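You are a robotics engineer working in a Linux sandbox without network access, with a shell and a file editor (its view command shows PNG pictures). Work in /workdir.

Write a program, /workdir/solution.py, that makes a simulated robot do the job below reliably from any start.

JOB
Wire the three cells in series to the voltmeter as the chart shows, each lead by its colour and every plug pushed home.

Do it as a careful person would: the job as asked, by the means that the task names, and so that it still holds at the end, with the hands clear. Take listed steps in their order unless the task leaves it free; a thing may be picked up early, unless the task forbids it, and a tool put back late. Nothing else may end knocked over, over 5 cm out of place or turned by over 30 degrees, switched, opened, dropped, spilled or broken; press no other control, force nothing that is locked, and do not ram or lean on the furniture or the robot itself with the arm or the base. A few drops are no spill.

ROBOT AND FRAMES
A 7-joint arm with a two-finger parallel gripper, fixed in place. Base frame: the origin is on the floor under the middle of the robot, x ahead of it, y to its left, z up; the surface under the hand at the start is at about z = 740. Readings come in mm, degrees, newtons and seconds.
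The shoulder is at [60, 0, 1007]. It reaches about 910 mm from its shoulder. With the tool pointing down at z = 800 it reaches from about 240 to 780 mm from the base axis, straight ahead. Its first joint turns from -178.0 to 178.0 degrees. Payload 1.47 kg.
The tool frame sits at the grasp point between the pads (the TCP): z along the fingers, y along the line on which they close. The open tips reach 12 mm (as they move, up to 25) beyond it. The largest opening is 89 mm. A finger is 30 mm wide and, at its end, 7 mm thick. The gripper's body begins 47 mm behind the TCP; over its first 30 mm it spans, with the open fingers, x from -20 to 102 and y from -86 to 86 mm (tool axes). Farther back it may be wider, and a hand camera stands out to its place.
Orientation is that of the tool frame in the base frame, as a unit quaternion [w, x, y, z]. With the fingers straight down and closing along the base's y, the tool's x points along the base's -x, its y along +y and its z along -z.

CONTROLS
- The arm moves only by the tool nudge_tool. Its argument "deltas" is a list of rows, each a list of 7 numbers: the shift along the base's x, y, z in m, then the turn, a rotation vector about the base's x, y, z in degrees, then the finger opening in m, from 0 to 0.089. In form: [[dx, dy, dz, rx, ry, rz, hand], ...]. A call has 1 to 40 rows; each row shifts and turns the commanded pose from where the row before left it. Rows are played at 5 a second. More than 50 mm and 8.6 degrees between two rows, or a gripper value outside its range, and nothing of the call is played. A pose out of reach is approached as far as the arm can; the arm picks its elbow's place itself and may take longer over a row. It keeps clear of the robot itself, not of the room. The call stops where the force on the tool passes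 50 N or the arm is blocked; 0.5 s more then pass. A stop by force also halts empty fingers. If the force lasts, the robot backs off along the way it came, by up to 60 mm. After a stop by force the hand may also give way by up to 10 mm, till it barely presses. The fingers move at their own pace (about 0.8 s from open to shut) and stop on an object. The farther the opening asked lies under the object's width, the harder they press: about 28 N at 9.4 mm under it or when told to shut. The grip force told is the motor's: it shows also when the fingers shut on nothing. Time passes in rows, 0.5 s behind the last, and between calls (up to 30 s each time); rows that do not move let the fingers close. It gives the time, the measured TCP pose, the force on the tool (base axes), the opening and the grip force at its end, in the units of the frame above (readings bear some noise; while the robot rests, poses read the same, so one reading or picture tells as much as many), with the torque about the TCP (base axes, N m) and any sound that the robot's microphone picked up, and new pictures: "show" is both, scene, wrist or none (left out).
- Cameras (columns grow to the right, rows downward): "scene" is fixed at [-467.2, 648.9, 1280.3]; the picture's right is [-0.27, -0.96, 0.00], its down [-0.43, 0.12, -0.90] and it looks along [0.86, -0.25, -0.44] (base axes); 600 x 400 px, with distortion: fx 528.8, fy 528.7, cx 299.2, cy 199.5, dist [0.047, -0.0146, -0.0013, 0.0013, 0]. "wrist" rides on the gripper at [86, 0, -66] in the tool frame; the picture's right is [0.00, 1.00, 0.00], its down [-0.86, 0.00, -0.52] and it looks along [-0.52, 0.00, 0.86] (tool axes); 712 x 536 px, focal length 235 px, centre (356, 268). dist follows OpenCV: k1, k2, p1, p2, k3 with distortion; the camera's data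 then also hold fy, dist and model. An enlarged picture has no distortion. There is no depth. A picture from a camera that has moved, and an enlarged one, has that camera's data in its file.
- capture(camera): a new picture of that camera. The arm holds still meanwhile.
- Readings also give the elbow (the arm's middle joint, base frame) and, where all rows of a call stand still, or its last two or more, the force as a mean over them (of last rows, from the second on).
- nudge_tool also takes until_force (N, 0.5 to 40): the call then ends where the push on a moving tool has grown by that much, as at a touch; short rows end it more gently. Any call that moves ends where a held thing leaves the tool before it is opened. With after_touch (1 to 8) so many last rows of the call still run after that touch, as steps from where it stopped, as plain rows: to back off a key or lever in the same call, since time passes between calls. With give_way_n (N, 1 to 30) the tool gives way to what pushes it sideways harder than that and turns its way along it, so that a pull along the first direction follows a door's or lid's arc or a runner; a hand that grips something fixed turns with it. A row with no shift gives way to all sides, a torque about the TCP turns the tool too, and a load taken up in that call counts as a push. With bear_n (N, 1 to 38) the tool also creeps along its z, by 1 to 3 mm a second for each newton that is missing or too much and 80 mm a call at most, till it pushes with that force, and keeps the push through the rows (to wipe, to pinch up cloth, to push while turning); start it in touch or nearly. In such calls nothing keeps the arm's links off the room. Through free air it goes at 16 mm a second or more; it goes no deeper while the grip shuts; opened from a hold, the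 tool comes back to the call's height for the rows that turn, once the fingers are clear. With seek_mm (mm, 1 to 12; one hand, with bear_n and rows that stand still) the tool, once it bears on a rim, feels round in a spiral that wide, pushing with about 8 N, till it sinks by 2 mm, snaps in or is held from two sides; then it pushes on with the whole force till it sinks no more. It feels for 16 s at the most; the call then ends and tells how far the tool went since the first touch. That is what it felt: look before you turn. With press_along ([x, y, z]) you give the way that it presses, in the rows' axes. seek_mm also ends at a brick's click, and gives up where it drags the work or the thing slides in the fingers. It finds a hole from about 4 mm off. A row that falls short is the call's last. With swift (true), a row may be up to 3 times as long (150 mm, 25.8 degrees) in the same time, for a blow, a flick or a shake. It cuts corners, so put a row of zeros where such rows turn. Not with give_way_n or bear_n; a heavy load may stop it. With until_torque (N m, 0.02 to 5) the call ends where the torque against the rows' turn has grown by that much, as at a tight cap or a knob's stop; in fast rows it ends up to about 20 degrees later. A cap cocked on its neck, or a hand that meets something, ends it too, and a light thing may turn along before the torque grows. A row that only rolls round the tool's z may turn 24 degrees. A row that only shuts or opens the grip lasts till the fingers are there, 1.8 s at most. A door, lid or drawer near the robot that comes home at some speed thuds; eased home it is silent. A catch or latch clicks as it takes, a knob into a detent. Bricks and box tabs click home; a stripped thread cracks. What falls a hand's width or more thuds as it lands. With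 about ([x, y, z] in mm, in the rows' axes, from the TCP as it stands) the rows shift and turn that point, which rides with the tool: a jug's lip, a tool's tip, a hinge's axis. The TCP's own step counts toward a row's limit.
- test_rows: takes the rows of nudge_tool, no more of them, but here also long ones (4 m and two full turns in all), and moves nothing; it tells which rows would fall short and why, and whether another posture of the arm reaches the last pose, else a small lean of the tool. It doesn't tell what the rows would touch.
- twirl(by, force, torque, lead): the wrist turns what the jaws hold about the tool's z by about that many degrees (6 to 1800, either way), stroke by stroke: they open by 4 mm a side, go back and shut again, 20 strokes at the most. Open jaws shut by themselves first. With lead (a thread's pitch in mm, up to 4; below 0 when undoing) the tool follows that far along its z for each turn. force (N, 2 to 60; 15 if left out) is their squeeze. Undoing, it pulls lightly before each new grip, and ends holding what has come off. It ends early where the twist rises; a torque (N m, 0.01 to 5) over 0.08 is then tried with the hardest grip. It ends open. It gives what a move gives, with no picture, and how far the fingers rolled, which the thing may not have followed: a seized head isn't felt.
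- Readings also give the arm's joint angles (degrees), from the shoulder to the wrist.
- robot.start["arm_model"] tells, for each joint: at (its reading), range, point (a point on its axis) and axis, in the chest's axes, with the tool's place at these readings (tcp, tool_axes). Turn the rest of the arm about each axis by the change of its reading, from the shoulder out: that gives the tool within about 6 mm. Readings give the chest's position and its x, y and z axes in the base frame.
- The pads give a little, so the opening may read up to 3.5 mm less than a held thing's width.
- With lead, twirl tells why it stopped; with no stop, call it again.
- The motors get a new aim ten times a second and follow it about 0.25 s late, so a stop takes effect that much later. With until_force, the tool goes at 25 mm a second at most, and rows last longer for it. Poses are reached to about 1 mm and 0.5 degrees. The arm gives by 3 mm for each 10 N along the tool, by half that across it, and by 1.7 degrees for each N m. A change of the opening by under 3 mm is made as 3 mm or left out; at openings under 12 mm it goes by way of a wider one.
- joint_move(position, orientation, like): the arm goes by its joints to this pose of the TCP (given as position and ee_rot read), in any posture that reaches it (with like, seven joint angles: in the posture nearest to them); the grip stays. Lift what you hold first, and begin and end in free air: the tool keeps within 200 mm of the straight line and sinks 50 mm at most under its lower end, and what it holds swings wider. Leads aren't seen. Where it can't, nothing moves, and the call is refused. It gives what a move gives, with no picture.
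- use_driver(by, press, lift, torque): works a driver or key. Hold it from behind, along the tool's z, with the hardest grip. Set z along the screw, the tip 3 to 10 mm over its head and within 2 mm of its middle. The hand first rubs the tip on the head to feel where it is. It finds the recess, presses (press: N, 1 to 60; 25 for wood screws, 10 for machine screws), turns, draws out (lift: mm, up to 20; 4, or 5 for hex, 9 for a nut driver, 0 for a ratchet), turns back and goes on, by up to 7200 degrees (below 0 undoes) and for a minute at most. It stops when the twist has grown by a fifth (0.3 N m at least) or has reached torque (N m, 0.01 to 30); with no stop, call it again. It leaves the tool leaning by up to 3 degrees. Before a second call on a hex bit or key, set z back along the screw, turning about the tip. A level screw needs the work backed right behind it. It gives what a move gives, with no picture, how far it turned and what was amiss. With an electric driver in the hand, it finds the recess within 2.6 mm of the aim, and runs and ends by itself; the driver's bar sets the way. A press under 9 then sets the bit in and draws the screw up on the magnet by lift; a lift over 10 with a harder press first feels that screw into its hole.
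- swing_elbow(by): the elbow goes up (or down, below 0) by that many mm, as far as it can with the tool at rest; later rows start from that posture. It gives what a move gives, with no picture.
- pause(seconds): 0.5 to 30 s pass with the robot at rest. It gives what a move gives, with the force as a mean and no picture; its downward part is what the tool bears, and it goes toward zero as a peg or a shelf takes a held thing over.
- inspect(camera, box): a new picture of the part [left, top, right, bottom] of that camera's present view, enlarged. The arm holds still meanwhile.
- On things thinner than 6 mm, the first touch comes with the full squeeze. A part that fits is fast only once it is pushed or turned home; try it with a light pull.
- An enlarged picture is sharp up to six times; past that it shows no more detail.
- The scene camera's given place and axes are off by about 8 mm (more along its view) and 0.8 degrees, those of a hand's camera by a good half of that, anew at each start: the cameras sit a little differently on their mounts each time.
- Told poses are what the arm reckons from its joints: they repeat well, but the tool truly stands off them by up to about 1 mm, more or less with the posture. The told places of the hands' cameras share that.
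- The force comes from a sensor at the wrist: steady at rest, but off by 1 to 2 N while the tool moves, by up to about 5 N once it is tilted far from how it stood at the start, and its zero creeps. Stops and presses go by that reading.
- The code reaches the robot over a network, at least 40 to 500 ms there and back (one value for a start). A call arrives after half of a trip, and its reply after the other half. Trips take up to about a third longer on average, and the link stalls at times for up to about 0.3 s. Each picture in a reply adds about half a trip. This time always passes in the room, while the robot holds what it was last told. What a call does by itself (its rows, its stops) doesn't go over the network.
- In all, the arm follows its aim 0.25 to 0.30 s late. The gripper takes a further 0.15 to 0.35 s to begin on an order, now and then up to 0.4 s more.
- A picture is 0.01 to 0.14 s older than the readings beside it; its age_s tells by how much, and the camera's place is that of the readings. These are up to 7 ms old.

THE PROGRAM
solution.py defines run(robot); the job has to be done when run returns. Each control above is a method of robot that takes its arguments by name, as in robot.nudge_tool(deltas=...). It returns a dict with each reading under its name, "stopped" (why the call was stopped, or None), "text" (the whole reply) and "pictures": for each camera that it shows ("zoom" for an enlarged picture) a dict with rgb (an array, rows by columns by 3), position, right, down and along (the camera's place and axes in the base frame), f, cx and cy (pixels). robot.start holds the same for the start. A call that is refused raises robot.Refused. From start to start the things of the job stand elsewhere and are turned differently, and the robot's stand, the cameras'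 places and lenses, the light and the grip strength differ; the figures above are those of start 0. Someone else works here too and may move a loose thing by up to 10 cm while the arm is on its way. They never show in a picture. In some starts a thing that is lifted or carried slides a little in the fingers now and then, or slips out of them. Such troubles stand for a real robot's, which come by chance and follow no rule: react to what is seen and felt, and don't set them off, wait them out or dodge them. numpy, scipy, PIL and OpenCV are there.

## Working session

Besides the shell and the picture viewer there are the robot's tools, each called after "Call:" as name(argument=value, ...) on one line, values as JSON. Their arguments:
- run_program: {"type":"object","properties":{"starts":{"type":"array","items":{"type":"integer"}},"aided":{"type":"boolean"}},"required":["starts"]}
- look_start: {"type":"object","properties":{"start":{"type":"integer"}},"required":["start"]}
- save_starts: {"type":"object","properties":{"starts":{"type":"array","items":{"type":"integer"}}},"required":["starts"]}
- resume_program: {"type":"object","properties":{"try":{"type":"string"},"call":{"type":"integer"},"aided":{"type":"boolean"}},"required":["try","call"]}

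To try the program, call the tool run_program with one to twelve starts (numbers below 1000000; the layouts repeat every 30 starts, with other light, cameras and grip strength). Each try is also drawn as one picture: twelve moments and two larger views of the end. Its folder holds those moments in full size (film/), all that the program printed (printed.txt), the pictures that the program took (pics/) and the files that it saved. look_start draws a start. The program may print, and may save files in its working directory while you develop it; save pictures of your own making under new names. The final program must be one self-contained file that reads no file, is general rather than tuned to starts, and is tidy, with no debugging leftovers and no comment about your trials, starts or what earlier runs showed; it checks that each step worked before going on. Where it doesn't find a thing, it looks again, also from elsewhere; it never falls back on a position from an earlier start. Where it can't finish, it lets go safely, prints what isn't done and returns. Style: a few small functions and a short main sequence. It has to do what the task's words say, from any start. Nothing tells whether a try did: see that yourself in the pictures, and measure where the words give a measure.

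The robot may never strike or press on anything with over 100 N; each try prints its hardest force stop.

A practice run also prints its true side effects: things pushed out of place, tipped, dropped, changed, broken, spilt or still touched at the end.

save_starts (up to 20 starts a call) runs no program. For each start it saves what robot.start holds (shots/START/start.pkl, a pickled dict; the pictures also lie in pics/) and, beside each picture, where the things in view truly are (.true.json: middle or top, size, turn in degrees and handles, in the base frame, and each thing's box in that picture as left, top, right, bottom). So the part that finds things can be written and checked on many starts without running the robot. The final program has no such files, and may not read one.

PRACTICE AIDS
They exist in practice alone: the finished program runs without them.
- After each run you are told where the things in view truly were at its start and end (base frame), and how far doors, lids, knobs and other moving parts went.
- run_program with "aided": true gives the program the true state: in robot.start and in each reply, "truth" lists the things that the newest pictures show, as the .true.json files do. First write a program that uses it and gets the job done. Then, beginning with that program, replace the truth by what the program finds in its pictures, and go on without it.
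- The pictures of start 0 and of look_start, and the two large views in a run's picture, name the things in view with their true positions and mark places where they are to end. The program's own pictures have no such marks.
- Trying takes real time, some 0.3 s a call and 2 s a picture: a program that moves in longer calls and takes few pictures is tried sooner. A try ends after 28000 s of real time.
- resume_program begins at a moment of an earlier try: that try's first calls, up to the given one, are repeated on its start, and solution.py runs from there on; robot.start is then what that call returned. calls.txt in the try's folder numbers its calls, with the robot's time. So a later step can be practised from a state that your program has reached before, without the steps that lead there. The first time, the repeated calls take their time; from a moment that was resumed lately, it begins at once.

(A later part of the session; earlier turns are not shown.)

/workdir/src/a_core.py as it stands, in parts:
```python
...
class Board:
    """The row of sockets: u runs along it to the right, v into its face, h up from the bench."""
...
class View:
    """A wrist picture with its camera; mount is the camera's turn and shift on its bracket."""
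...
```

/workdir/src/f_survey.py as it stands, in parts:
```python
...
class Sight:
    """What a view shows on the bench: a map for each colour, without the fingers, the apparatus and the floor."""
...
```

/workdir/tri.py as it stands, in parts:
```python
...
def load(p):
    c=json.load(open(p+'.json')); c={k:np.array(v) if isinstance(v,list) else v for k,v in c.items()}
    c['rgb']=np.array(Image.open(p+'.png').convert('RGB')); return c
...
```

View /workdir/runs/012_start0/film.png

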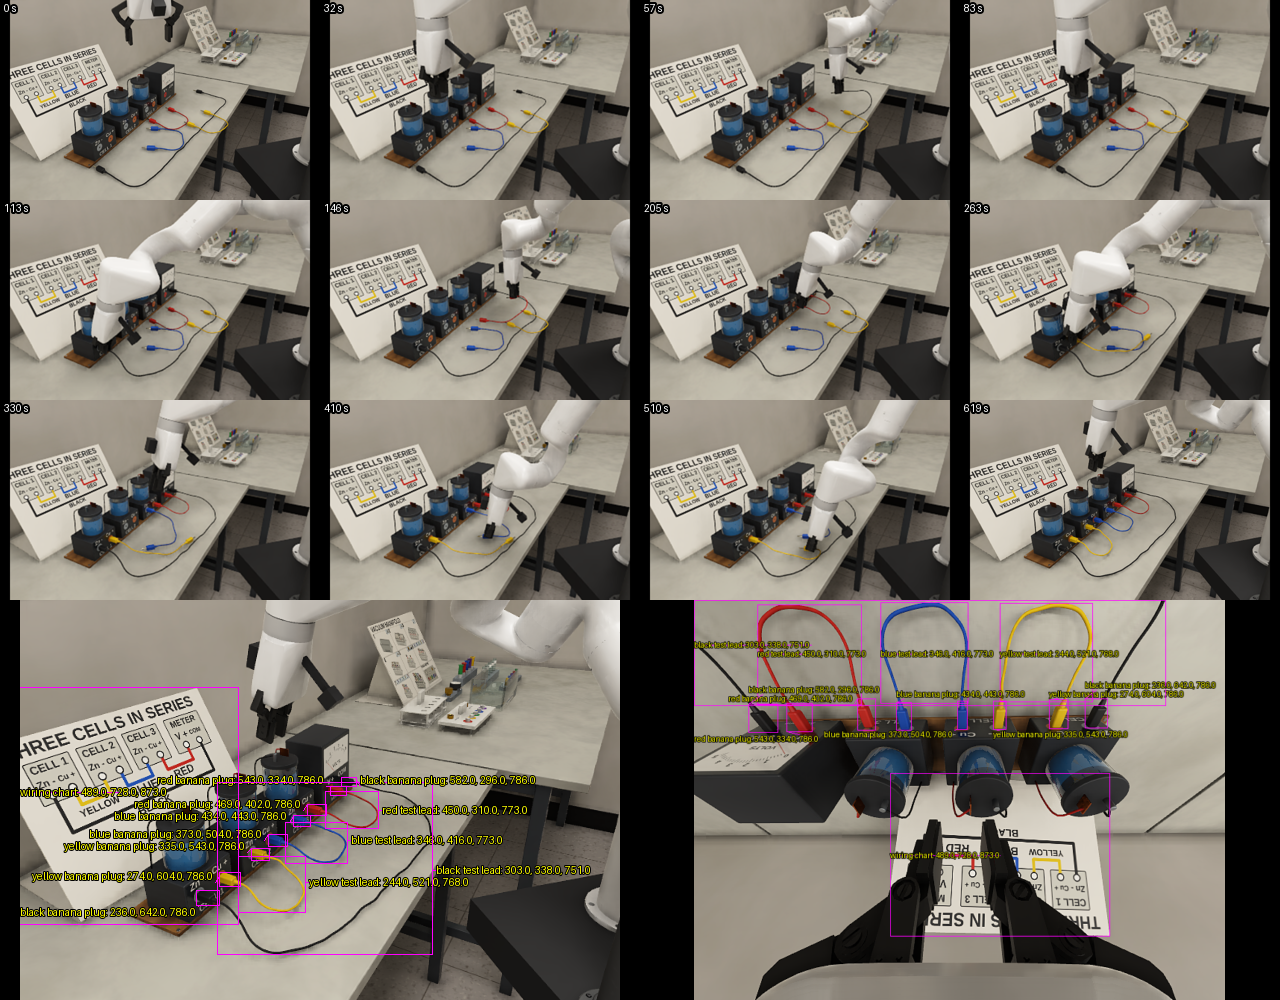

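```bash
cd /workdir; grep "swing like" runs/012_start0/log.txt | cut -c1-120 | awk 'NR%3==1'; grep -v "swing like\|HEARD\| hole \| aim " runs/012_start1/log.txt | sed 's/the force on the tool changed by as much as was asked[^[]*//; s/it sank and bears again[^[]*/sank/' | cut -c1-170; grep -m1 -o "the commanded pose now lies[^]]*" runs/012_start0/log.txt; ls -la --time-style=full-iso runs/012_start*/log.txt runs/012_start*/pics/000_wrist.png
```

```text
  1     2s   swing like [  57   -2    0  112    0   70 -148] got [  64   -2   -6  112    0   70 -148] 
 19    40s   swing like [ 10   1   0 116   9  50 147] got [ 24   1 -14 116  10  50 146] 
 41    86s   swing like [  92   14   -3  100  -12   57 -128] got [  88   14    0   99  -13   58 -127] 
 63   132s   swing like [-21 -26  54 132  28  52 162] got [-21 -26  54 132  28  52 162] 
 85   183s   swing like [ 49 -15  -2 133   5  48 160] got [ 46 -15   1 133   6  48 159] 
107   227s   swing like [  54  -25   -5  142   -8   49 -160] got [  56  -25   -6  141   -8   49 -160] 
129   279s   swing like [ 51 -13   5 131   7  47 160] got [ 50 -13   6 131   7  48 160] 
151   330s   swing like [ 68  -6  -1 124   8  48 151] got [ 69  -6  -2 125   8  48 152] 
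192   436s   swing like [ 68  -6   1 119 -11  78 -44] got [ 64  -6   5 119 -11  78 -44] 
233   533s   swing like [  71  -11    3  129  -13   53 -127] got [  69  -11    5  129  -12   53 -128] 
255   583s   swing like [ 135  -35  -66  128  -39   57 -162] got [ 134  -34  -65  129  -37   56 -163] 
  5     6s gap 17 26.40 1.90 0.04
 13    16s cal [348.8 612.6  44.9   0.3   0.6  -0.2  -0.6  -4.9  -2.5] [6, 5, 2, 4, 3] 0.11
 13    16s cal [348.8 612.6  44.9   0.3   0.6  -0.2  -0.6  -4.9  -2.5] [6, 5, 2, 4, 3] 0.11
 18    34s SURVEY bla(590,-50,-2) 0.72 bla(-68,-66,0) 0.66 blu(87,-116,-20) 0.75 blu(-27,-80,-19) 0.72 red(398,-64,-1) 0.73 red(278,-60,-0) 0.72 yel(363,-76,0) 0.71 yel(2
 18    34s TASK black [590. -50.]  side 1 -> COM cost 1.54 grip 0.00
 21    44s hover 0.72 [-0.1  0.5  0. ] 2.14 <-1.6,-0.1,0,1> clutter 0.00
 24    50s grip 14.00 [-0.2, 0.2, 0.1] [-0.3  0.2 -0.6]
 27    59s held black [0.9 0.2 0.5] (-45.0, 70) o 14.00 J [ 21  30  -3  99  -1  56 154]
 31    67s   move  stopped in row 10: [3.8 2.7 1.4] F [2.1, 1.4, -1.0] J [ 17  37   4  96   7  33 150] o 14.00 
 31    67s poke [ 0.1 -7.3  0.8] [ 0.5  2.5 -1. ]
 32    71s   move  stopped in row 12: [ 8.6  9.  -0.2] F [-1.3, -0.5, 0.1] J [ 18  39   4  93   7  35 150] o 14.00 
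 32    71s push [ -0.  -17.4   0.9] [-0.6 -1.3  0.1] ['heard: snap', "stopped in row 12: 
 40    86s SURVEY bla(-68,-67,-1) 0.65 blu(87,-116,-20) 0.75 blu(-27,-80,-19) 0.72 red(398,-63,-1) 0.73 red(278,-60,-1) 0.73 yel(363,-76,-0) 0.71 yel(247,-72,-0) 0.66
 40    86s TASK red [398. -63.]  side 1 -> V+ cost 2.66 grip 1.13
 43    97s hover 0.91 [-0.6 -0.3  0. ] -0.65 <-0.7,0.1,0,-1> clutter 2.20
 46   102s grip 14.00 [-0.2, -0.1, 0.5] [-1.1 -0.2  0.1]
 49   109s held red [ 1.  -0.  -2.1] (-45.0, 70) o 14.00 J [ 34  27 -13 104   5  54 155]
 53   117s   move  stopped in row 7: [10.5  9.4  1.1] F [-1.3, -0.8, 0.7] J [ 30  33  -6 104  17  30 147] o 14.00 
 53   117s poke [-0.1  1.1  0.1] [-0.4 -1.5  0.7]
 54   122s seek [ 0.  -9.  -2.6] [ 0.2 -1.8 -0.8] stopped in row 5: sank['mean force: [-6.44, -5.39, 1.55]', 'the tool went since the first touch: [7.5, 8.2, 4.9]', 'stop
 57   128s held red [ 1.9 -0.2 -2.9] (-45.0, 68) o 14.00 J [ 35  27 -14 104   5  54 155]
 61   135s   move  stopped in row 7: [9.3 8.7 0.8] F [-1.2, -0.8, -0.3] J [ 31  33  -7 104  17  31 147] o 14.00 
 61   135s poke [-0.5  0.7  1. ] [-0.3 -1.4 -0.3]
 62   144s seek [-0.7 -7.1 -5.7] [-0.1 -1.1 -0.5] stopped in row 5: sank['mean force: [-6.46, -5.31, 0.65]', 'the tool went since the first touch: [6.1, 5.5, 8.0]', 'stop
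 65   149s held red [ 0.9 -0.3 -3.3] (-45.0, 66) o 14.00 J [ 36  27 -15 104   6  55 154]
 69   157s   move  stopped in row 7: [8.6 7.9 0.8] F [-1.0, -1.0, 0.3] J [ 32  33  -8 103  18  32 147] o 14.00 
 69   157s poke [-0.1 -0.2  0.6] [ 0.  -1.4  0.3]
 70   165s seek [-0.4 -6.6 -6.1] [-0.9 -2.6  1.1] stopped in row 5: sank['mean force: [-6.45, -5.11, 0.58]', 'the tool went since the first touch: [6.3, 3.7, 8.2]', 'stop
 73   172s   move  stopped in row 8: [ 0.6 -0.4 -4.8] F [-0.4, 0.0, 0.9] J [ 36  29 -11 118  21  20 156] o 14.00 
 74   173s   move  stopped in row 1: [-0.4 -0.2 -4.3] F [-0.3, -0.2, 1.0] J [ 36  29 -11 118  21  20 156] o 14.00 
 81   188s SURVEY bla(-68,-67,0) 0.66 blu(87,-116,-19) 0.75 blu(-27,-80,-19) 0.72 red(291,-62,12) 0.74 red(439,-85,-9) 0.74 yel(364,-76,-1) 0.70 yel(246,-72,-1) 0.68
 81   188s TASK red [439. -85.]  side 1 -> V+ cost 1.74 grip 0.21
 84   198s hover 0.91 [0.1 0.1 0. ] 0.12 <-0.6,-0.1,0,-1> clutter 0.95
 87   204s grip 14.00 [0.0, 0.1, 0.7] [-0.6 -0.3 -0.6]
 90   209s held red [ 1.6 -0.2 -1.7] (-45.0, 70) o 14.00 J [ 28  26  -5 104   1  54 158]
 94   217s   move  stopped in row 6: [ 8.9  8.4 -0.3] F [-0.2, -0.1, -0.1] J [ 23  33   2 104   8  30 153] o 14.00 
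 94   217s poke [ 0.4 -0.8 -1.1] [-0.1 -0.2 -0.1]
 95   220s seek [  0.  -13.4  -1.2] [ 0.3 -0.6 -0.6] stopped in row 5: sank['mean force: [-6.72, -5.59, 2.64]', 'the tool went since the first touch: [9.8, 9.5, 2.2]', 's
 98   226s held red [ 0.5 -0.3 -2.5] (-45.0, 70) o 14.00 J [ 27  26  -4 105   0  54 158]
102   234s   move  stopped in row 6: [9.  8.2 0.2] F [0.0, -0.1, -0.1] J [ 24  32   1 104  10  30 152] o 14.00 
102   234s poke [0.1 0.1 0.4] [ 0.1 -0.1 -0.1]
103   238s seek [  0.2 -15.9  -1.1] [ 0.7 -0.7 -0.5] stopped in row 5: sank['mean force: [-6.26, -5.34, 2.53]', 'the tool went since the first touch: [12.0, 12.1, 2.9]', 
111   255s SURVEY bla(-68,-66,0) 0.66 blu(87,-116,-19) 0.75 blu(-27,-80,-19) 0.73 red(294,-64,17) 0.74 yel(364,-75,0) 0.70 yel(247,-72,-0) 0.67
111   255s TASK blue [-27. -80.]  side -1 -> Cu2 cost 2.65 grip 0.12
114   260s hover 0.91 [ 0.  -0.1  0. ] -0.80 <0.0,-0.1,0,-0> clutter 0.39
117   266s grip 14.00 [0.0, 0.1, 0.5] [-0.1  0.  -0.9]
120   279s held blue [ 0.7  0.3 -1.9] (-45.0, 70) o 14.00 J [  45   20    4  114   -1   51 -175]
124   287s   move  stopped in row 6: [8.5 7.4 0.9] F [-0.3, 0.1, 0.3] J [  36   28   13  113  -15   25 -166] o 14.00 
124   287s poke [ 0.2 -0.9 -0.6] [-0.3 -0.1  0.3]
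125   290s seek [  0.4 -18.   -0.6] [-0.1 -1.8 -0.3] stopped in row 5: sank['mean force: [-6.95, -6.54, 2.55]', 'the tool went since the first touch: [13.1, 13.1, 2.9]', 
133   308s SURVEY bla(-68,-66,-1) 0.64 blu(114,-105,39) 0.72 red(294,-65,18) 0.73 yel(364,-75,-0) 0.70 yel(244,-72,1) 0.65
133   308s TASK black [-68. -66.]  side -1 -> Zn1 cost 0.29 grip 0.25
136   318s hover 0.78 [-0.6  1.4  0. ] 2.42 <-0.7,-0.0,0,1> clutter 0.00
139   324s grip 14.00 [0.0, 0.0, 0.8] [-0.2 -0.1 -0.5]
142   331s held black [ 1.6 -0.3 -0. ] (-45.0, 70) o 14.00 J [  64   28    6  102   -1   55 -155]
146   340s   move  stopped in row 10: [3.9 3.3 0.1] F [1.3, 2.2, -1.2] J [  68   35   -1   99  -10   32 -150] o 14.00 
146   340s poke [ 0.1 -6.9  0.1] [-0.6  2.5 -1.2]
147   343s   move  stopped in row 11: [9.5 9.7 0. ] F [-0.4, -0.5, 0.3] J [  67   37    0   96  -10   34 -150] o 14.00 
147   343s push [  0.1 -16.3   0.4] [ 0.1 -0.6  0.3] ['heard: snap', "stopped in row 11: 
155   358s SURVEY blu(114,-105,39) 0.73 red(294,-65,18) 0.74 yel(245,-72,1) 0.70 yel(364,-76,-0) 0.70
155   358s TASK yellow [245. -72.]  side -1 -> Cu1 cost 2.22 grip 0.29
158   368s hover 0.89 [ 0.3 -0.9  0. ] -2.27 <-0.2,-0.1,0,1> clutter 0.88
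161   374s grip 14.00 [-0.3, 0.4, 0.4] [-0.1 -0.2 -0.5]
163   384s   move SHORT  left [-42.6  24.9   0.5] F [0.1, 0.3, -0.3] J [ 176  -71  -92  107  -72   83 -124] o 14.00 ['out of reach, approached as far as the arm can: row 
165   391s   move  stopped in row 10: [ 0.6 -0.1 -2.1] F [0.0, 0.1, 1.1] J [ 158  -72  -96  134  -96   66 -114] o 14.00 
166   392s   move  stopped in row 1: [-0.1  0.  -1.6] F [-0.3, -0.1, 0.9] J [ 158  -72  -96  134  -96   66 -114] o 14.00 
173   408s SURVEY blu(112,-103,48) 0.73 red(285,-63,13) 0.74 yel(118,-164,22) 0.73 yel(315,-101,-52) 0.72
173   408s TASK yellow [ 118. -164.]  side -1 -> Cu1 cost 2.30 grip 0.00
176   418s hover 0.89 [-0.4 -0.2  0. ] 0.02 <-0.9,-1.1,0,0> clutter 1.23
179   423s grip 14.00 [-0.1, -0.3, 0.3] [ 0.7  0.2 -0.5]
181   430s   move SHORT  left [-6.5 24.3 -0.6] F [-0.1, 0.3, -0.5] J [ 175  -69  -92  112  -72   80 -126] o 14.00 ['out of reach, approached as far as the arm can: row 6 
183   438s   move  stopped in row 10: [ 0.8 -0.1 -1.8] F [-0.4, -0.1, 0.8] J [ 156  -70  -97  135  -95   64 -114] o 14.00 
191   454s SURVEY blu(112,-103,48) 0.73 red(264,-71,21) 0.74 yel(301,-106,-57) 0.73 yel(139,-164,3) 0.72
191   454s TASK yellow [ 139. -164.]  side -1 -> Cu1 cost 1.56 grip 0.01
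194   464s hover 0.90 [-1.  -0.1  0. ] -0.53 <-1.2,-0.2,0,0> clutter 0.77
197   470s grip 14.00 [-0.4, 0.2, 0.3] [ 0.7 -0.2  0. ]
200   478s held yellow [ 1.7  0.1 -2.2] (-45.0, 70) o 14.00 J [  68   24   -4  108    4   53 -164]
204   486s   move  stopped in row 7: [9.4 9.8 1.3] F [-1.1, -0.7, 0.2] J [  69   31   -7  107   -3   28 -159] o 14.00 
204   486s poke [-0.2  0.8  0.7] [-0.3 -1.3  0.2]
205   491s seek [  0.2 -11.2  -2. ] [-1.  -1.1 -0.9] stopped in row 5: sank['mean force: [-5.76, -6.16, 1.36]', 'the tool went since the first touch: [8.8, 9.4, 5.0]', 's
208   497s held yellow [ 0.6  0.3 -3.4] (-45.0, 68) o 14.00 J [  64   25    0  107    2   54 -162]
212   504s   move  stopped in row 6: [9.4 8.4 0.4] F [-0.8, -0.4, 0.2] J [  67   31   -5  107   -4   28 -158] o 14.00 
212   504s poke [0.1 0.7 0.3] [-0.3 -0.8  0.2]
213   510s seek [ 0.  -9.4 -2.8] [-0.8 -0.4 -1.2] stopped in row 5: sank['mean force: [-5.78, -5.77, 1.0]', 'the tool went since the first touch: [7.6, 7.3, 5.3]', 'stopp
216   516s held yellow [ 0.7  0.2 -3.2] (-45.0, 68) o 14.00 J [  62   24    2  107    1   54 -162]
220   523s   move  stopped in row 7: [9.1 8.3 0.3] F [-1.4, -0.9, 0.0] J [  65   31   -3  106   -6   28 -158] o 14.00 
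220   523s poke [-0.   0.3  1.3] [-0.4 -1.6  0. ]
221   531s seek [-0.6 -7.  -5.4] [-1.  -1.4 -0.5] stopped in row 5: sank['mean force: [-6.12, -5.55, 0.78]', 'the tool went since the first touch: [6.1, 4.9, 8.1]', 'stop
224   542s   move  stopped in row 8: [-0.7 -0.8 -3.9] F [-0.2, -0.2, 0.7] J [  56   14   -1  142  -11    9 -162] o 14.00 
225   544s   move  stopped in row 1: [ 0.  -0.2 -3.4] F [-0.1, 0.0, 0.7] J [  56   14   -1  142  -11    9 -162] o 14.00 
232   558s SURVEY blu(111,-103,48) 0.73 red(243,-76,29) 0.74 yel(284,-105,-56) 0.75 yel(140,-165,-5) 0.71
232   558s TASK red [243. -76.]  side 1 -> Cu3 cost 0.71 grip 0.58
235   564s hover 0.91 [-0.6 -0.4  0. ] -1.46 <-0.7,-0.4,0,-0> clutter 0.59
238   570s grip 14.00 [-0.1, 0.0, 0.1] [-0.3  0.1  0.5]
241   577s held red [-0.1  0.1 -3.9] (-45.0, 70) o 14.00 J [ 38  21  -4 112   0  52 168]
245   585s   move  stopped in row 6: [8.6 9.3 0.3] F [-1.0, -0.1, -0.4] J [ 36  28  -1 111   7  26 164] o 14.00 
245   585s poke [-0.2  0.2  0.7] [-0.6 -0.8 -0.4]
246   591s seek [ -0.  -13.3  -2. ] [-0.4 -1.1 -1.3] stopped in row 5: sank['mean force: [-6.64, -4.9, 0.99]', 'the tool went since the first touch: [10.9, 9.4, 4.9]', 's
249   598s held red [ 0.6  0.7 -1.8] (-45.0, 70) o 14.00 J [ 39  21  -5 112   1  52 167]
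253   605s   move  stopped in row 6: [9.5 7.8 0.8] F [-0.9, -0.3, 0.3] J [ 37  28  -2 112   8  25 163] o 14.00 
253   605s poke [-0.3 -0.2 -0.2] [-0.4 -0.8  0.3]
254   614s seek [-0.2 -9.7 -2.9] [-0.8 -1.1 -1.1] stopped in row 5: sank['mean force: [-6.43, -4.88, 0.24]', 'the tool went since the first touch: [8.4, 7.0, 6.6]', 'stop
257   619s held red [ 0.   0.3 -3.3] (-45.0, 68) o 14.00 J [ 40  21  -7 112   2  52 167]
261   627s   move  stopped in row 8: [8.5 7.8 0.6] F [-1.5, -1.2, 0.6] J [ 38  28  -3 111   9  26 162] o 14.00 
261   627s poke [-0.4 -0.6  0.2] [-0.2 -1.9  0.6]
262   635s seek [-0.2 -8.2 -4.8] [-0.8 -1.3 -1. ] stopped in row 5: sank['mean force: [-6.35, -5.05, 0.33]', 'the tool went since the first touch: [6.7, 5.3, 7.4]', 'stop
265   642s   move  stopped in row 8: [ 0.5 -0.5 -4.3] F [-0.5, -0.1, 1.0] J [ 38  25  -4 125  13  16 161] o 14.00 
266   643s   move  stopped in row 1: [-0.2 -0.4 -3.8] F [-0.4, 0.2, 1.0] J [ 38  25  -4 125  13  16 161] o 14.00 
273   658s SURVEY blu(111,-103,48) 0.73 red(332,-87,-10) 0.73 yel(162,-165,30) 0.75 yel(366,-109,-21) 0.70
273   658s TASK blue [ 111. -103.]  side 1 -> Zn3 cost 0.30 grip 0.00
276   667s hover 0.92 [1.3 0.1 0. ] 1.46 <0.1,-0.1,-1,180> clutter 0.91
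279   673s grip 14.00 [-0.2, -0.1, 0.1] [ 0.1 -0.1 -1.1]
282   683s held blue [ 0.  -0.5 -0.1] (135.0, 73) o 14.00 J [ 55  21 -16 114   7  52 170]
286   692s   move  stopped in row 10: [4.7 4.3 2.7] F [-1.9, -0.4, 0.1] J [ 52  29 -12 111  15  27 164] o 14.00 
286   692s poke [ 0.2 -6.2  1.2] [-1.1 -1.6  0.1]
287   694s   move  stopped in row 9: [12.3 12.1 -0.2] F [-0.8, 0.4, -0.4] J [ 52  30 -12 109  15  28 164] o 14.00 
287   694s push [  0.3 -12.5   1.5] [-0.8 -0.3 -0.4] ["stopped in row 9: 
290   700s held blue [ 0.9 -0.   0.2] (135.0, 73) o 14.00 J [ 55  20 -17 114   7  51 170]
294   708s   move  stopped in row 9: [ 4.5  3.8 -0.6] F [-0.6, 0.2, -0.1] J [ 52  29 -12 112  16  25 164] o 14.00 
294   708s poke [ 0.5 -5.8  1. ] [-0.6 -0.3 -0.1]
295   711s   move  stopped in row 9: [12.6 12.9 -0.7] F [-1.4, -0.3, -0.4] J [ 52  30 -12 110  16  27 164] o 14.00 
295   711s push [  0.2 -11.7   0.7] [-0.8 -1.2 -0.4] ["stopped in row 9: 
298   716s held blue [ 0.9  0.2 -0.5] (135.0, 73) o 14.00 J [ 56  20 -18 115   7  50 170]
302   724s   move  stopped in row 9: [3.7 4.3 0.3] F [-0.7, 0.1, 0.5] J [ 52  29 -12 112  16  25 163] o 14.00 
302   724s poke [ 0.1 -6.   0.7] [-0.6 -0.4  0.5]
303   727s   move  stopped in row 9: [13.  12.8 -0.3] F [-0.5, -0.3, 0.5] J [ 52  30 -13 110  16  26 164] o 14.00 
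303   727s push [  0.2 -11.5   0.8] [-0.1 -0.6  0.5] ["stopped in row 9: 
306   735s   move  stopped in row 7: [-0.3 -1.2 -1.2] F [-0.6, 0.5, 0.3] J [ 49  19  -8 135  22  10 153] o 14.00 
314   751s SURVEY blu(267,-117,74) 0.73 red(332,-87,-8) 0.74 yel(162,-165,29) 0.74 yel(366,-109,-21) 0.70
314   751s TASK blue [ 267. -117.]  side 1 -> Zn3 cost 0.64 grip 0.32
317   759s hover 0.90 [ 0.  -0.3  0. ] -0.37 <-0.3,-0.8,0,-180> clutter 0.99
320   765s grip 14.00 [-0.1, 0.1, 0.9] [-0.9 -0.2 -0.2]
323   771s held blue [ 1.1 -0.1 -2.3] (135.0, 70) o 14.00 J [ 51  20 -12 114   5  52 171]
327   779s   move  stopped in row 7: [9.4 8.1 1.7] F [-0.9, -0.1, 0.5] J [ 48  28  -8 113  12  25 166] o 14.00 
327   779s poke [0.1 0.  1.3] [-0.6 -0.7  0.5]
328   784s seek [ -0.1 -17.8  -1. ] [-0.4 -0.9 -0.5] stopped in row 5: sank['mean force: [-6.5, -5.89, 2.56]', 'the tool went since the first touch: [13.2, 13.7, 3.5]', '
336   799s SURVEY red(332,-87,-9) 0.74 yel(162,-165,29) 0.75 yel(366,-110,-21) 0.70
336   799s TASK yellow [ 366. -110.]  side -1 -> Cu1 cost 2.53 grip 0.24
339   804s hover 0.90 [-0.9 -0.6  0. ] -1.12 <-1.2,-0.0,0,-0> clutter 0.99
342   810s grip 14.00 [-0.5, 0.8, -0.1] [0.2 0.2 0.2]
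345   826s held yellow [ 0.7  0.2 -2.6] (-45.0, 70) o 14.00 J [  46   26   20  107   -9   54 -155]
349   834s   move  stopped in row 6: [ 8.2  8.4 -1.2] F [-0.7, -0.4, 0.7] J [  50   32   13  106  -22   30 -146] o 14.00 
349   834s poke [ 0.4  0.2 -0.5] [-0.2 -0.8  0.7]
350   839s seek [  0.2 -11.2  -1.9] [-0.8 -0.4 -1.1] stopped in row 5: sank['mean force: [-5.81, -5.61, 1.23]', 'the tool went since the first touch: [9.7, 8.5, 5.6]', 's
353   845s held yellow [ 0.4 -1.  -3.5] (-45.0, 69) o 14.00 J [  44   26   23  107  -10   54 -154]
357   852s   move  stopped in row 7: [8.2 8.5 1.4] F [-0.3, 0.3, -0.1] J [  48   32   16  105  -24   31 -146] o 14.00 
357   852s poke [-0.1  0.4  1.5] [-0.4 -0.  -0.1]
358   858s seek [ 0.  -9.2 -3.4] [-0.9 -1.3 -0.9] stopped in row 5: sank['mean force: [-6.0, -5.73, 0.69]', 'the tool went since the first touch: [7.0, 7.2, 6.2]', 'stopp
361   863s held yellow [-0.5  0.3 -2.9] (-45.0, 67) o 14.00 J [  41   26   25  107  -11   54 -154]
365   871s   move  stopped in row 7: [8.2 8.2 0.5] F [-1.3, -0.9, 0.7] J [  46   33   18  106  -26   31 -144] o 14.00 
365   871s poke [ 0.4 -0.3  0.5] [-0.3 -1.6  0.7]
366   880s seek [-0.2 -8.6 -3.6] [-0.7 -1.  -0.9] stopped in row 5: sank['mean force: [-6.28, -5.35, 0.75]', 'the tool went since the first touch: [7.5, 5.4, 6.2]', 'stop
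369   889s   move  stopped in row 8: [-0.5 -1.4 -3.4] F [-0.6, 0.6, 0.8] J [  35   26   18  124  -29   18 -149] o 14.00 
370   890s   move  stopped in row 1: [-0.4 -0.4 -2.8] F [-0.3, 0.1, 0.5] J [  36   26   17  124  -30   18 -148] o 14.00 
377   906s SURVEY red(332,-87,-8) 0.74 yel(140,-85,2) 0.70 yel(86,-99,-50) 0.67
377   906s TASK red [332. -87.]  side 1 -> Cu3 cost 0.79 grip 0.53
380   911s hover 0.64 [3.6 0.5 0. ] 4.78 <4.6,1.0,-3,2> clutter 0.50
383   918s grip 20.00 [-0.2, 0.4, 0.3] [-0.5  0.8 -1.2]
390   934s SURVEY red(331,-86,-9) 0.73 yel(140,-85,2) 0.69 yel(86,-99,-50) 0.67
390   934s TASK yellow [140. -85.]  side -1 -> Zn2 cost 1.71 grip 0.05
393   938s hover 0.90 [-0.4  0.7  0. ] 0.52 <-0.7,0.6,0,1> clutter 0.65
396   944s grip 14.00 [-0.6, 0.6, 0.1] [ 0.4 -0.2 -0.2]
399   950s held yellow [ 0.9  0.5 -2.6] (-45.0, 70) o 14.00 J [  46   21   10  113   -3   52 -168]
403   957s   move  stopped in row 6: [ 8.   8.  -0.8] F [-0.5, 0.3, 0.5] J [  47   28    7  112  -11   26 -163] o 14.00 
403   957s poke [-0.  -0.4 -0.5] [-0.6 -0.1  0.5]
404   960s seek [  0.6 -13.2  -1.4] [-1.8 -0.9 -0.1] stopped in row 5: sank['mean force: [-6.56, -5.37, 2.71]', 'the tool went since the first touch: [9.8, 10.0, 2.4]', '
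407   966s held yellow [ 0.8  0.7 -3. ] (-45.0, 68) o 14.00 J [  43   21   13  112   -5   52 -167]
411   974s   move  stopped in row 5: [9.1 7.6 0.4] F [-0.6, 0.5, -0.4] J [  47   28    7  112  -12   26 -162] o 14.00 
411   974s poke [1.3 0.3 0.6] [-0.8 -0.1 -0.4]
412   982s seek [-0.5 -7.6 -4.4] [-1.5  0.4 -1.6] stopped in row 5: sank['mean force: [-6.4, -4.86, 0.52]', 'the tool went since the first touch: [7.2, 4.5, 7.7]', 'stopp
415   988s held yellow [ 0.1  0.9 -2.6] (-45.0, 66) o 14.00 J [  42   22   14  112   -5   52 -167]
419   996s   move  stopped in row 7: [9.1 8.  0.7] F [-0.9, -0.1, -0.3] J [  45   28   10  112  -15   26 -160] o 14.00 
419   996s poke [ 1.  -0.3  0.6] [-0.6 -0.7 -0.3]
420  1004s seek [-0.5 -7.2 -5.7] [-0.8 -0.7 -0.9] stopped in row 5: sank['mean force: [-6.18, -4.94, 0.61]', 'the tool went since the first touch: [6.6, 3.9, 8.2]', 'stop
423  1010s   move  stopped in row 8: [ 0.4 -0.6 -4.5] F [-0.6, 0.2, 1.0] J [  44   25   10  125  -20   16 -156] o 14.00 
424  1011s   move  stopped in row 1: [-0.1 -0.4 -4. ] F [-0.5, 0.1, 1.1] J [  44   25   10  125  -20   16 -155] o 14.00 
the commanded pose now lies on the row's line, as far along as the tool got"
-rw-r--r-- 1 agent agent  18218 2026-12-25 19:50:06.326301574 +0000 runs/012_start0/log.txt
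-rw-r--r-- 1 agent agent 500279 1970-01-01 00:00:00.000000000 +0000 runs/012_start0/pics/000_wrist.png
-rw-r--r-- 1 agent agent  31068 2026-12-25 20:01:02.306325549 +0000 runs/012_start1/log.txt
-rw-r--r-- 1 agent agent 534130 1970-01-01 00:00:00.000000000 +0000 runs/012_start1/pics/000_wrist.png
```

View /workdir/runs/012_start1/film.png

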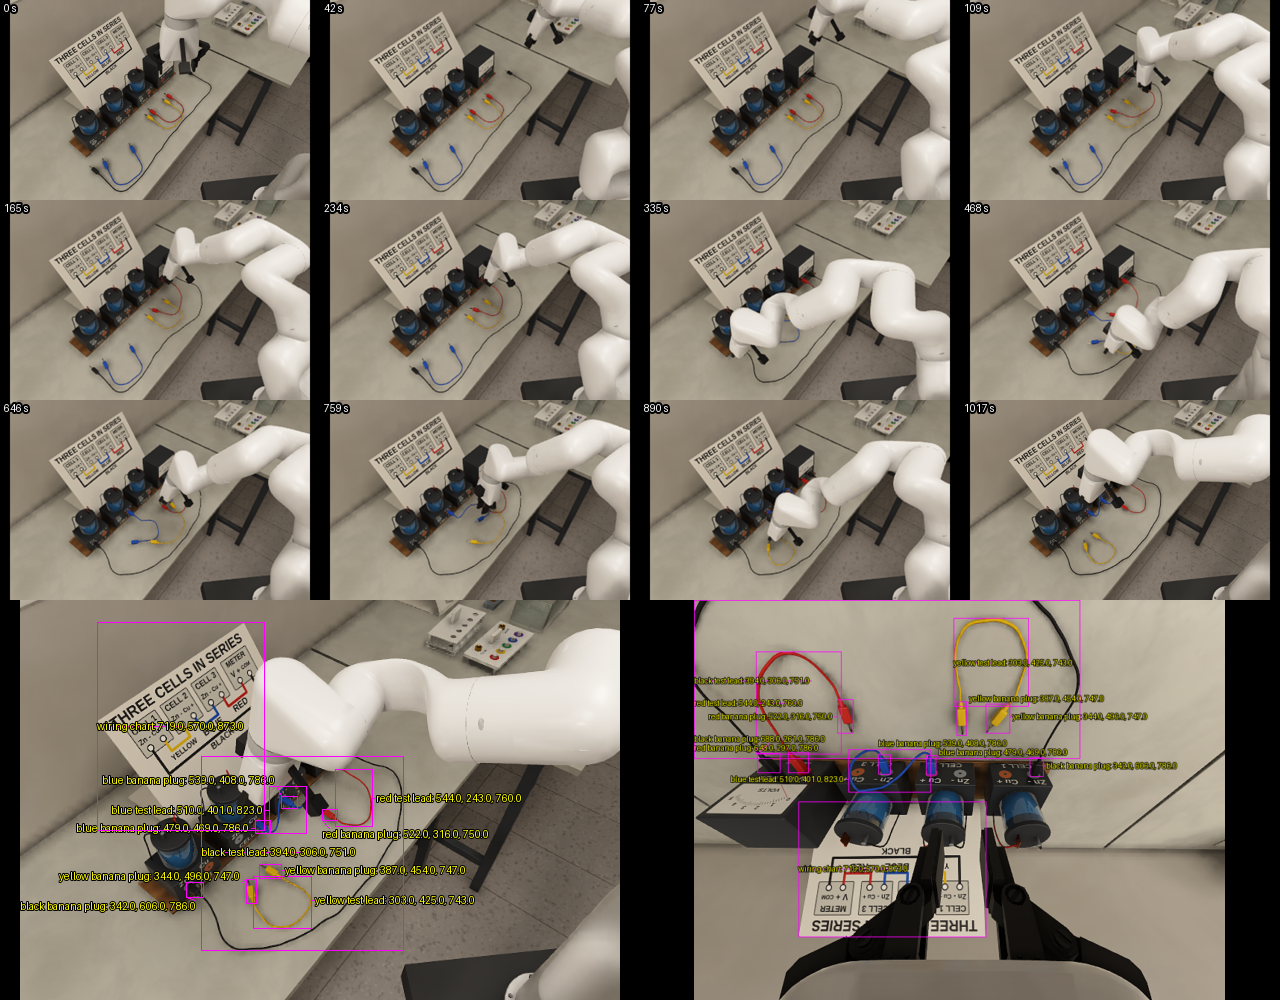

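```bash
cd /workdir; cat > t_held0.py <<'E'
import pickle,numpy as np,cv2
from PIL import Image
ims=[]
for r,idx in (('012_start0',(0,1,2,4,5,8,9)),('012_start1',(0,3,7,13,14,15,16,17,18))):
    H=pickle.load(open(f'runs/{r}/held.pkl','rb'))
    for i in idx:
        n,c,p,m,(tcp,ax),t=H[i]
        im=np.ascontiguousarray(p['rgb'][::-1,::-1][20:520,176:536]); cv2.putText(im,f'{r[-1]}:{n} t{t["tilt"]}',(3,20),0,0.7,(255,0,255),2); ims.append(im)
ims=ims[:15]
Image.fromarray(np.vstack([np.hstack(ims[i:i+5]) for i in range(0,15,5)])).save('v/a.png')
E
python3 t_held0.py; ls runs/012_start1/pics | grep png | tr '\n' ' '
```

```text
000_scene.png 000_wrist.png 003_wrist.png 006_zoom.png 008_wrist.png 011_wrist.png 013_wrist.png 015_wrist.png 020_wrist.png 023_wrist.png 027_zoom.png 036_zoom.png 038_zoom.png 050_wrist.png 053_wrist.png 057_zoom.png 065_zoom.png 067_zoom.png 075_zoom.png 078_zoom.png 085_zoom.png 088_zoom.png 102_wrist.png 105_wrist.png 109_zoom.png 116_zoom.png 118_zoom.png 125_zoom.png 127_zoom.png 138_wrist.png 140_wrist.png 144_zoom.png 151_zoom.png 153_zoom.png 163_wrist.png 165_wrist.png 169_zoom.png 175_zoom.png 178_zoom.png 187_wrist.png 190_wrist.png 193_zoom.png 208_wrist.png 210_wrist.png 213_zoom.png 228_wrist.png 230_wrist.png 233_zoom.png 240_zoom.png 242_zoom.png 249_zoom.png 251_zoom.png 257_zoom.png 260_zoom.png 273_wrist.png 275_wrist.png 278_zoom.png 284_zoom.png 287_zoom.png 293_zoom.png 295_zoom.png 302_zoom.png 304_zoom.png 317_wrist.png 319_wrist.png 322_zoom.png 329_zoom.png 331_zoom.png 337_zoom.png 339_zoom.png 345_zoom.png 348_zoom.png 360_wrist.png 362_wrist.png 366_zoom.png 372_zoom.png 374_zoom.png 383_wrist.png 385_wrist.png 389_zoom.png 395_zoom.png 397_zoom.png 404_zoom.png 406_zoom.png 412_zoom.png 414_zoom.png 427_wrist.png 429_wrist.png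 432_zoom.png 440_wrist.png 442_wrist.png 446_zoom.png 452_zoom.png 454_zoom.png 460_zoom.png 462_zoom.png 469_zoom.png 471_zoom.png 
```

View /workdir/v/a.png

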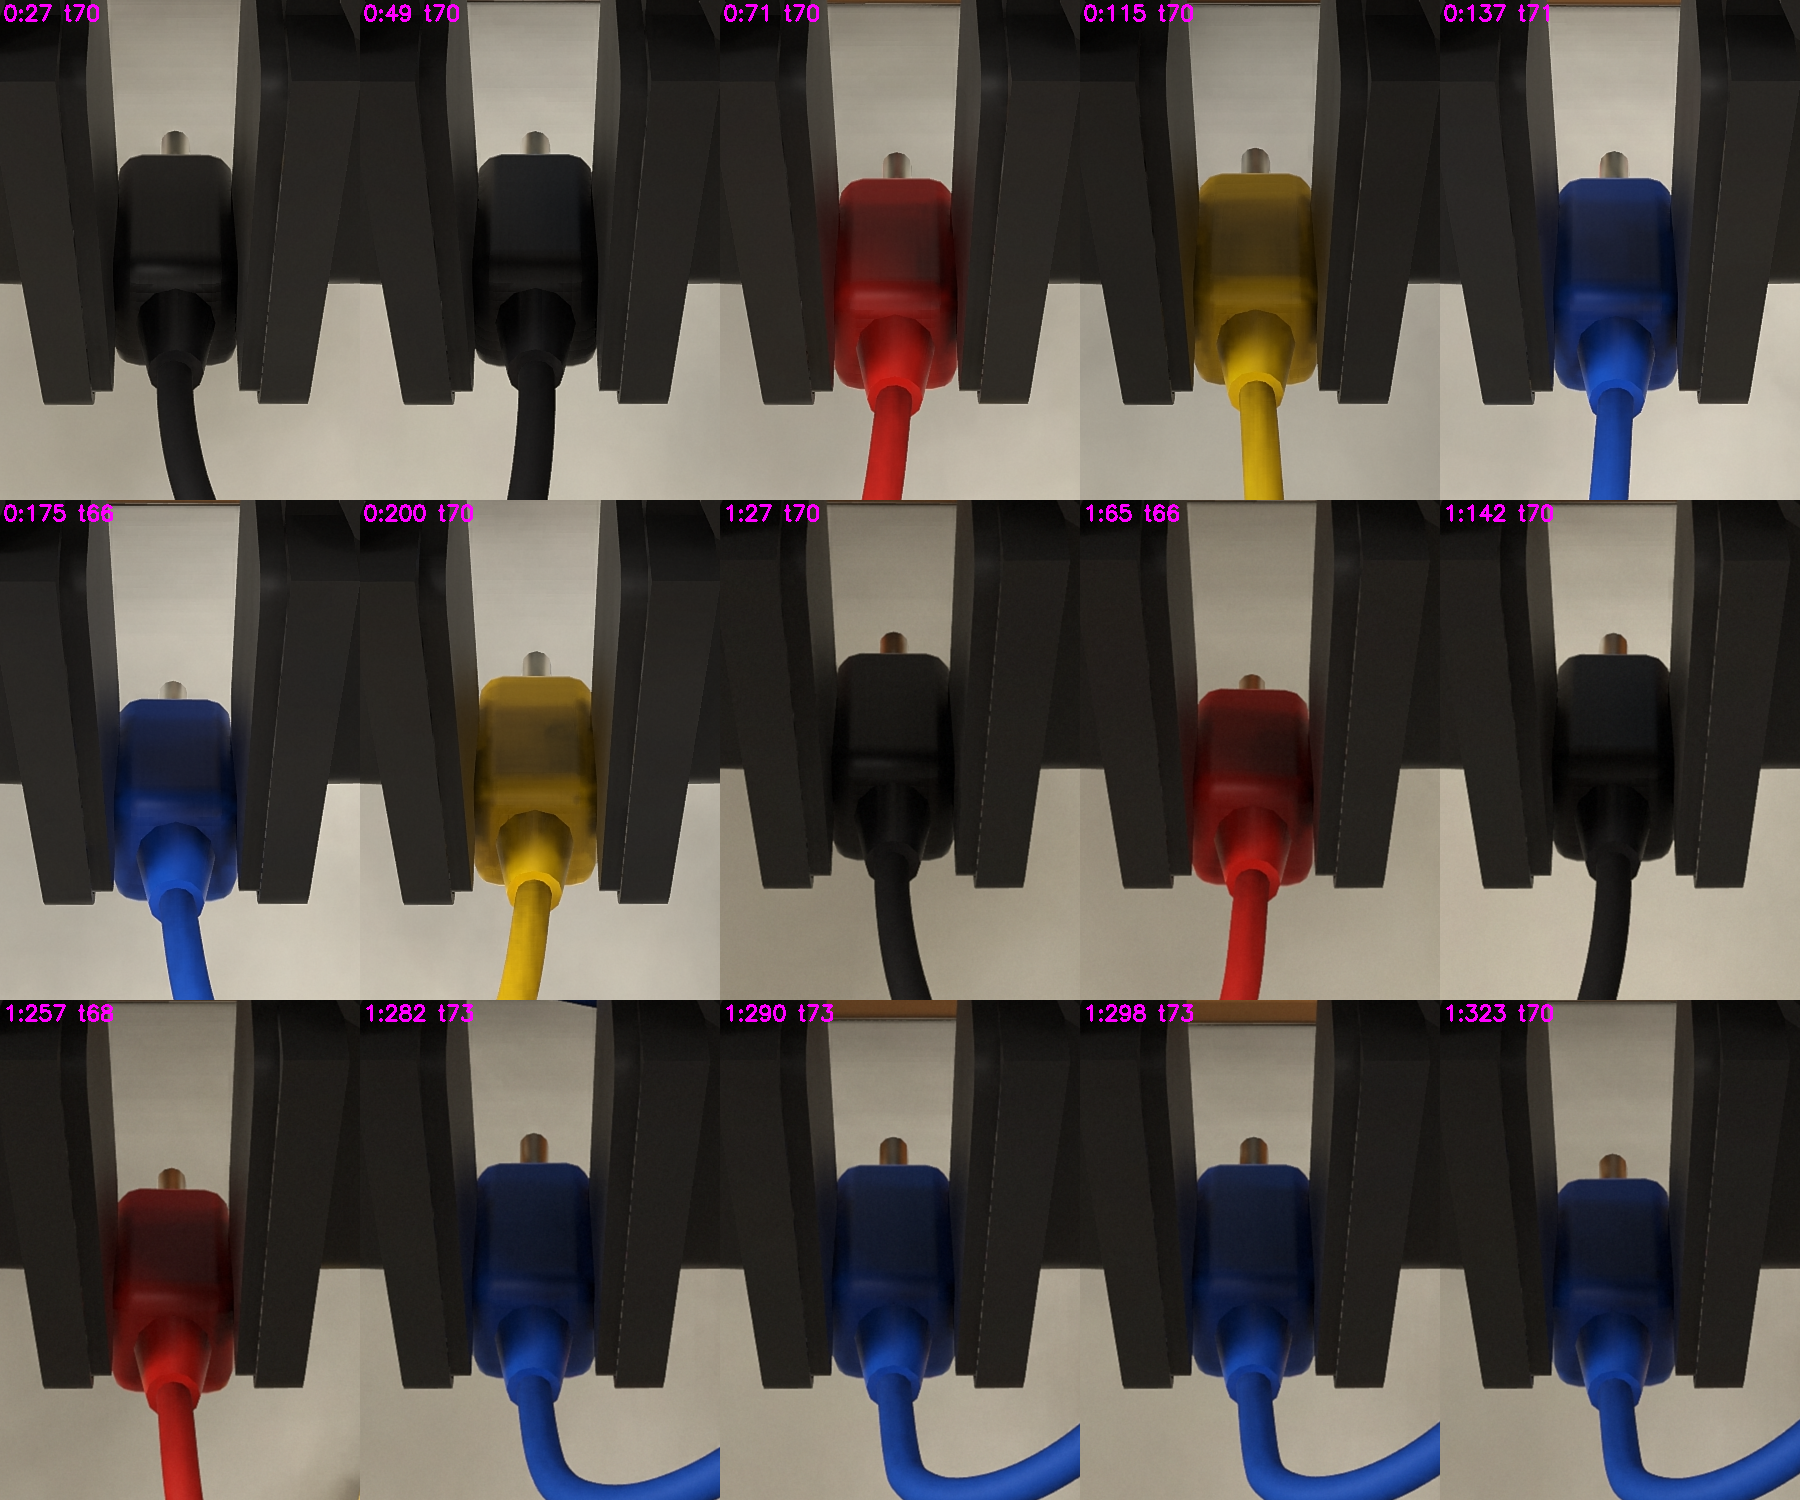

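```bash
cd /workdir; cat > t_hov.py <<'E'
import pickle,sys
for f in ('a_core','b_board','c_arm','d_cal','e_plug','f_survey'): exec(''.join(l for l in open(f'src/{f}.py') if '#DEV' not in l))
from tri import load
from PIL import Image
b=Board(348.8,612.6,44.9); m=np.array([0.3,0.6,-0.2,-0.6,-4.9,-2.5]); top=[];bot=[]
for n in ('057','109','144','322','432'):
    v=View(load(f'runs/012_start1/pics/{n}_zoom'),m); s=Sight(v,b,set())
    top.append(cv2.resize(v.picture['rgb'],None,fx=.5,fy=.5)[::-1,::-1]); bot.append(cv2.resize((np.dstack([s.shades['black']]*3)*255).astype(np.uint8),None,fx=.5,fy=.5)[::-1,::-1])
third=[cv2.resize(load(f'runs/012_start1/pics/{n}')['rgb'],top[0].shape[1::-1])[::-1,::-1] for n in ('317_wrist','331_zoom','339_zoom','360_wrist','383_wrist')]
h,w=top[0].shape[:2]
Image.fromarray(np.vstack([np.hstack([cv2.resize(i,(w,h)) for i in r]) for r in (top,bot,third)])).save('v/a.png')
E
python3 t_hov.py; grep -A1 HEARD runs/012_start1/log.txt | cut -c1-60 | grep -v "^--"
```

```text
 32    71s   HEARD ['heard: snap']
 32    71s   move  stopped in row 12: the force on the tool 
125   290s   HEARD ['heard: snap']
125   290s seek [  0.4 -18.   -0.6] [-0.1 -1.8 -0.3] stopped
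147   343s   HEARD ['heard: snap']
147   343s   move  stopped in row 11: the force on the tool 
328   784s   HEARD ['heard: snap']
328   784s seek [ -0.1 -17.8  -1. ] [-0.4 -0.9 -0.5] stopped
```

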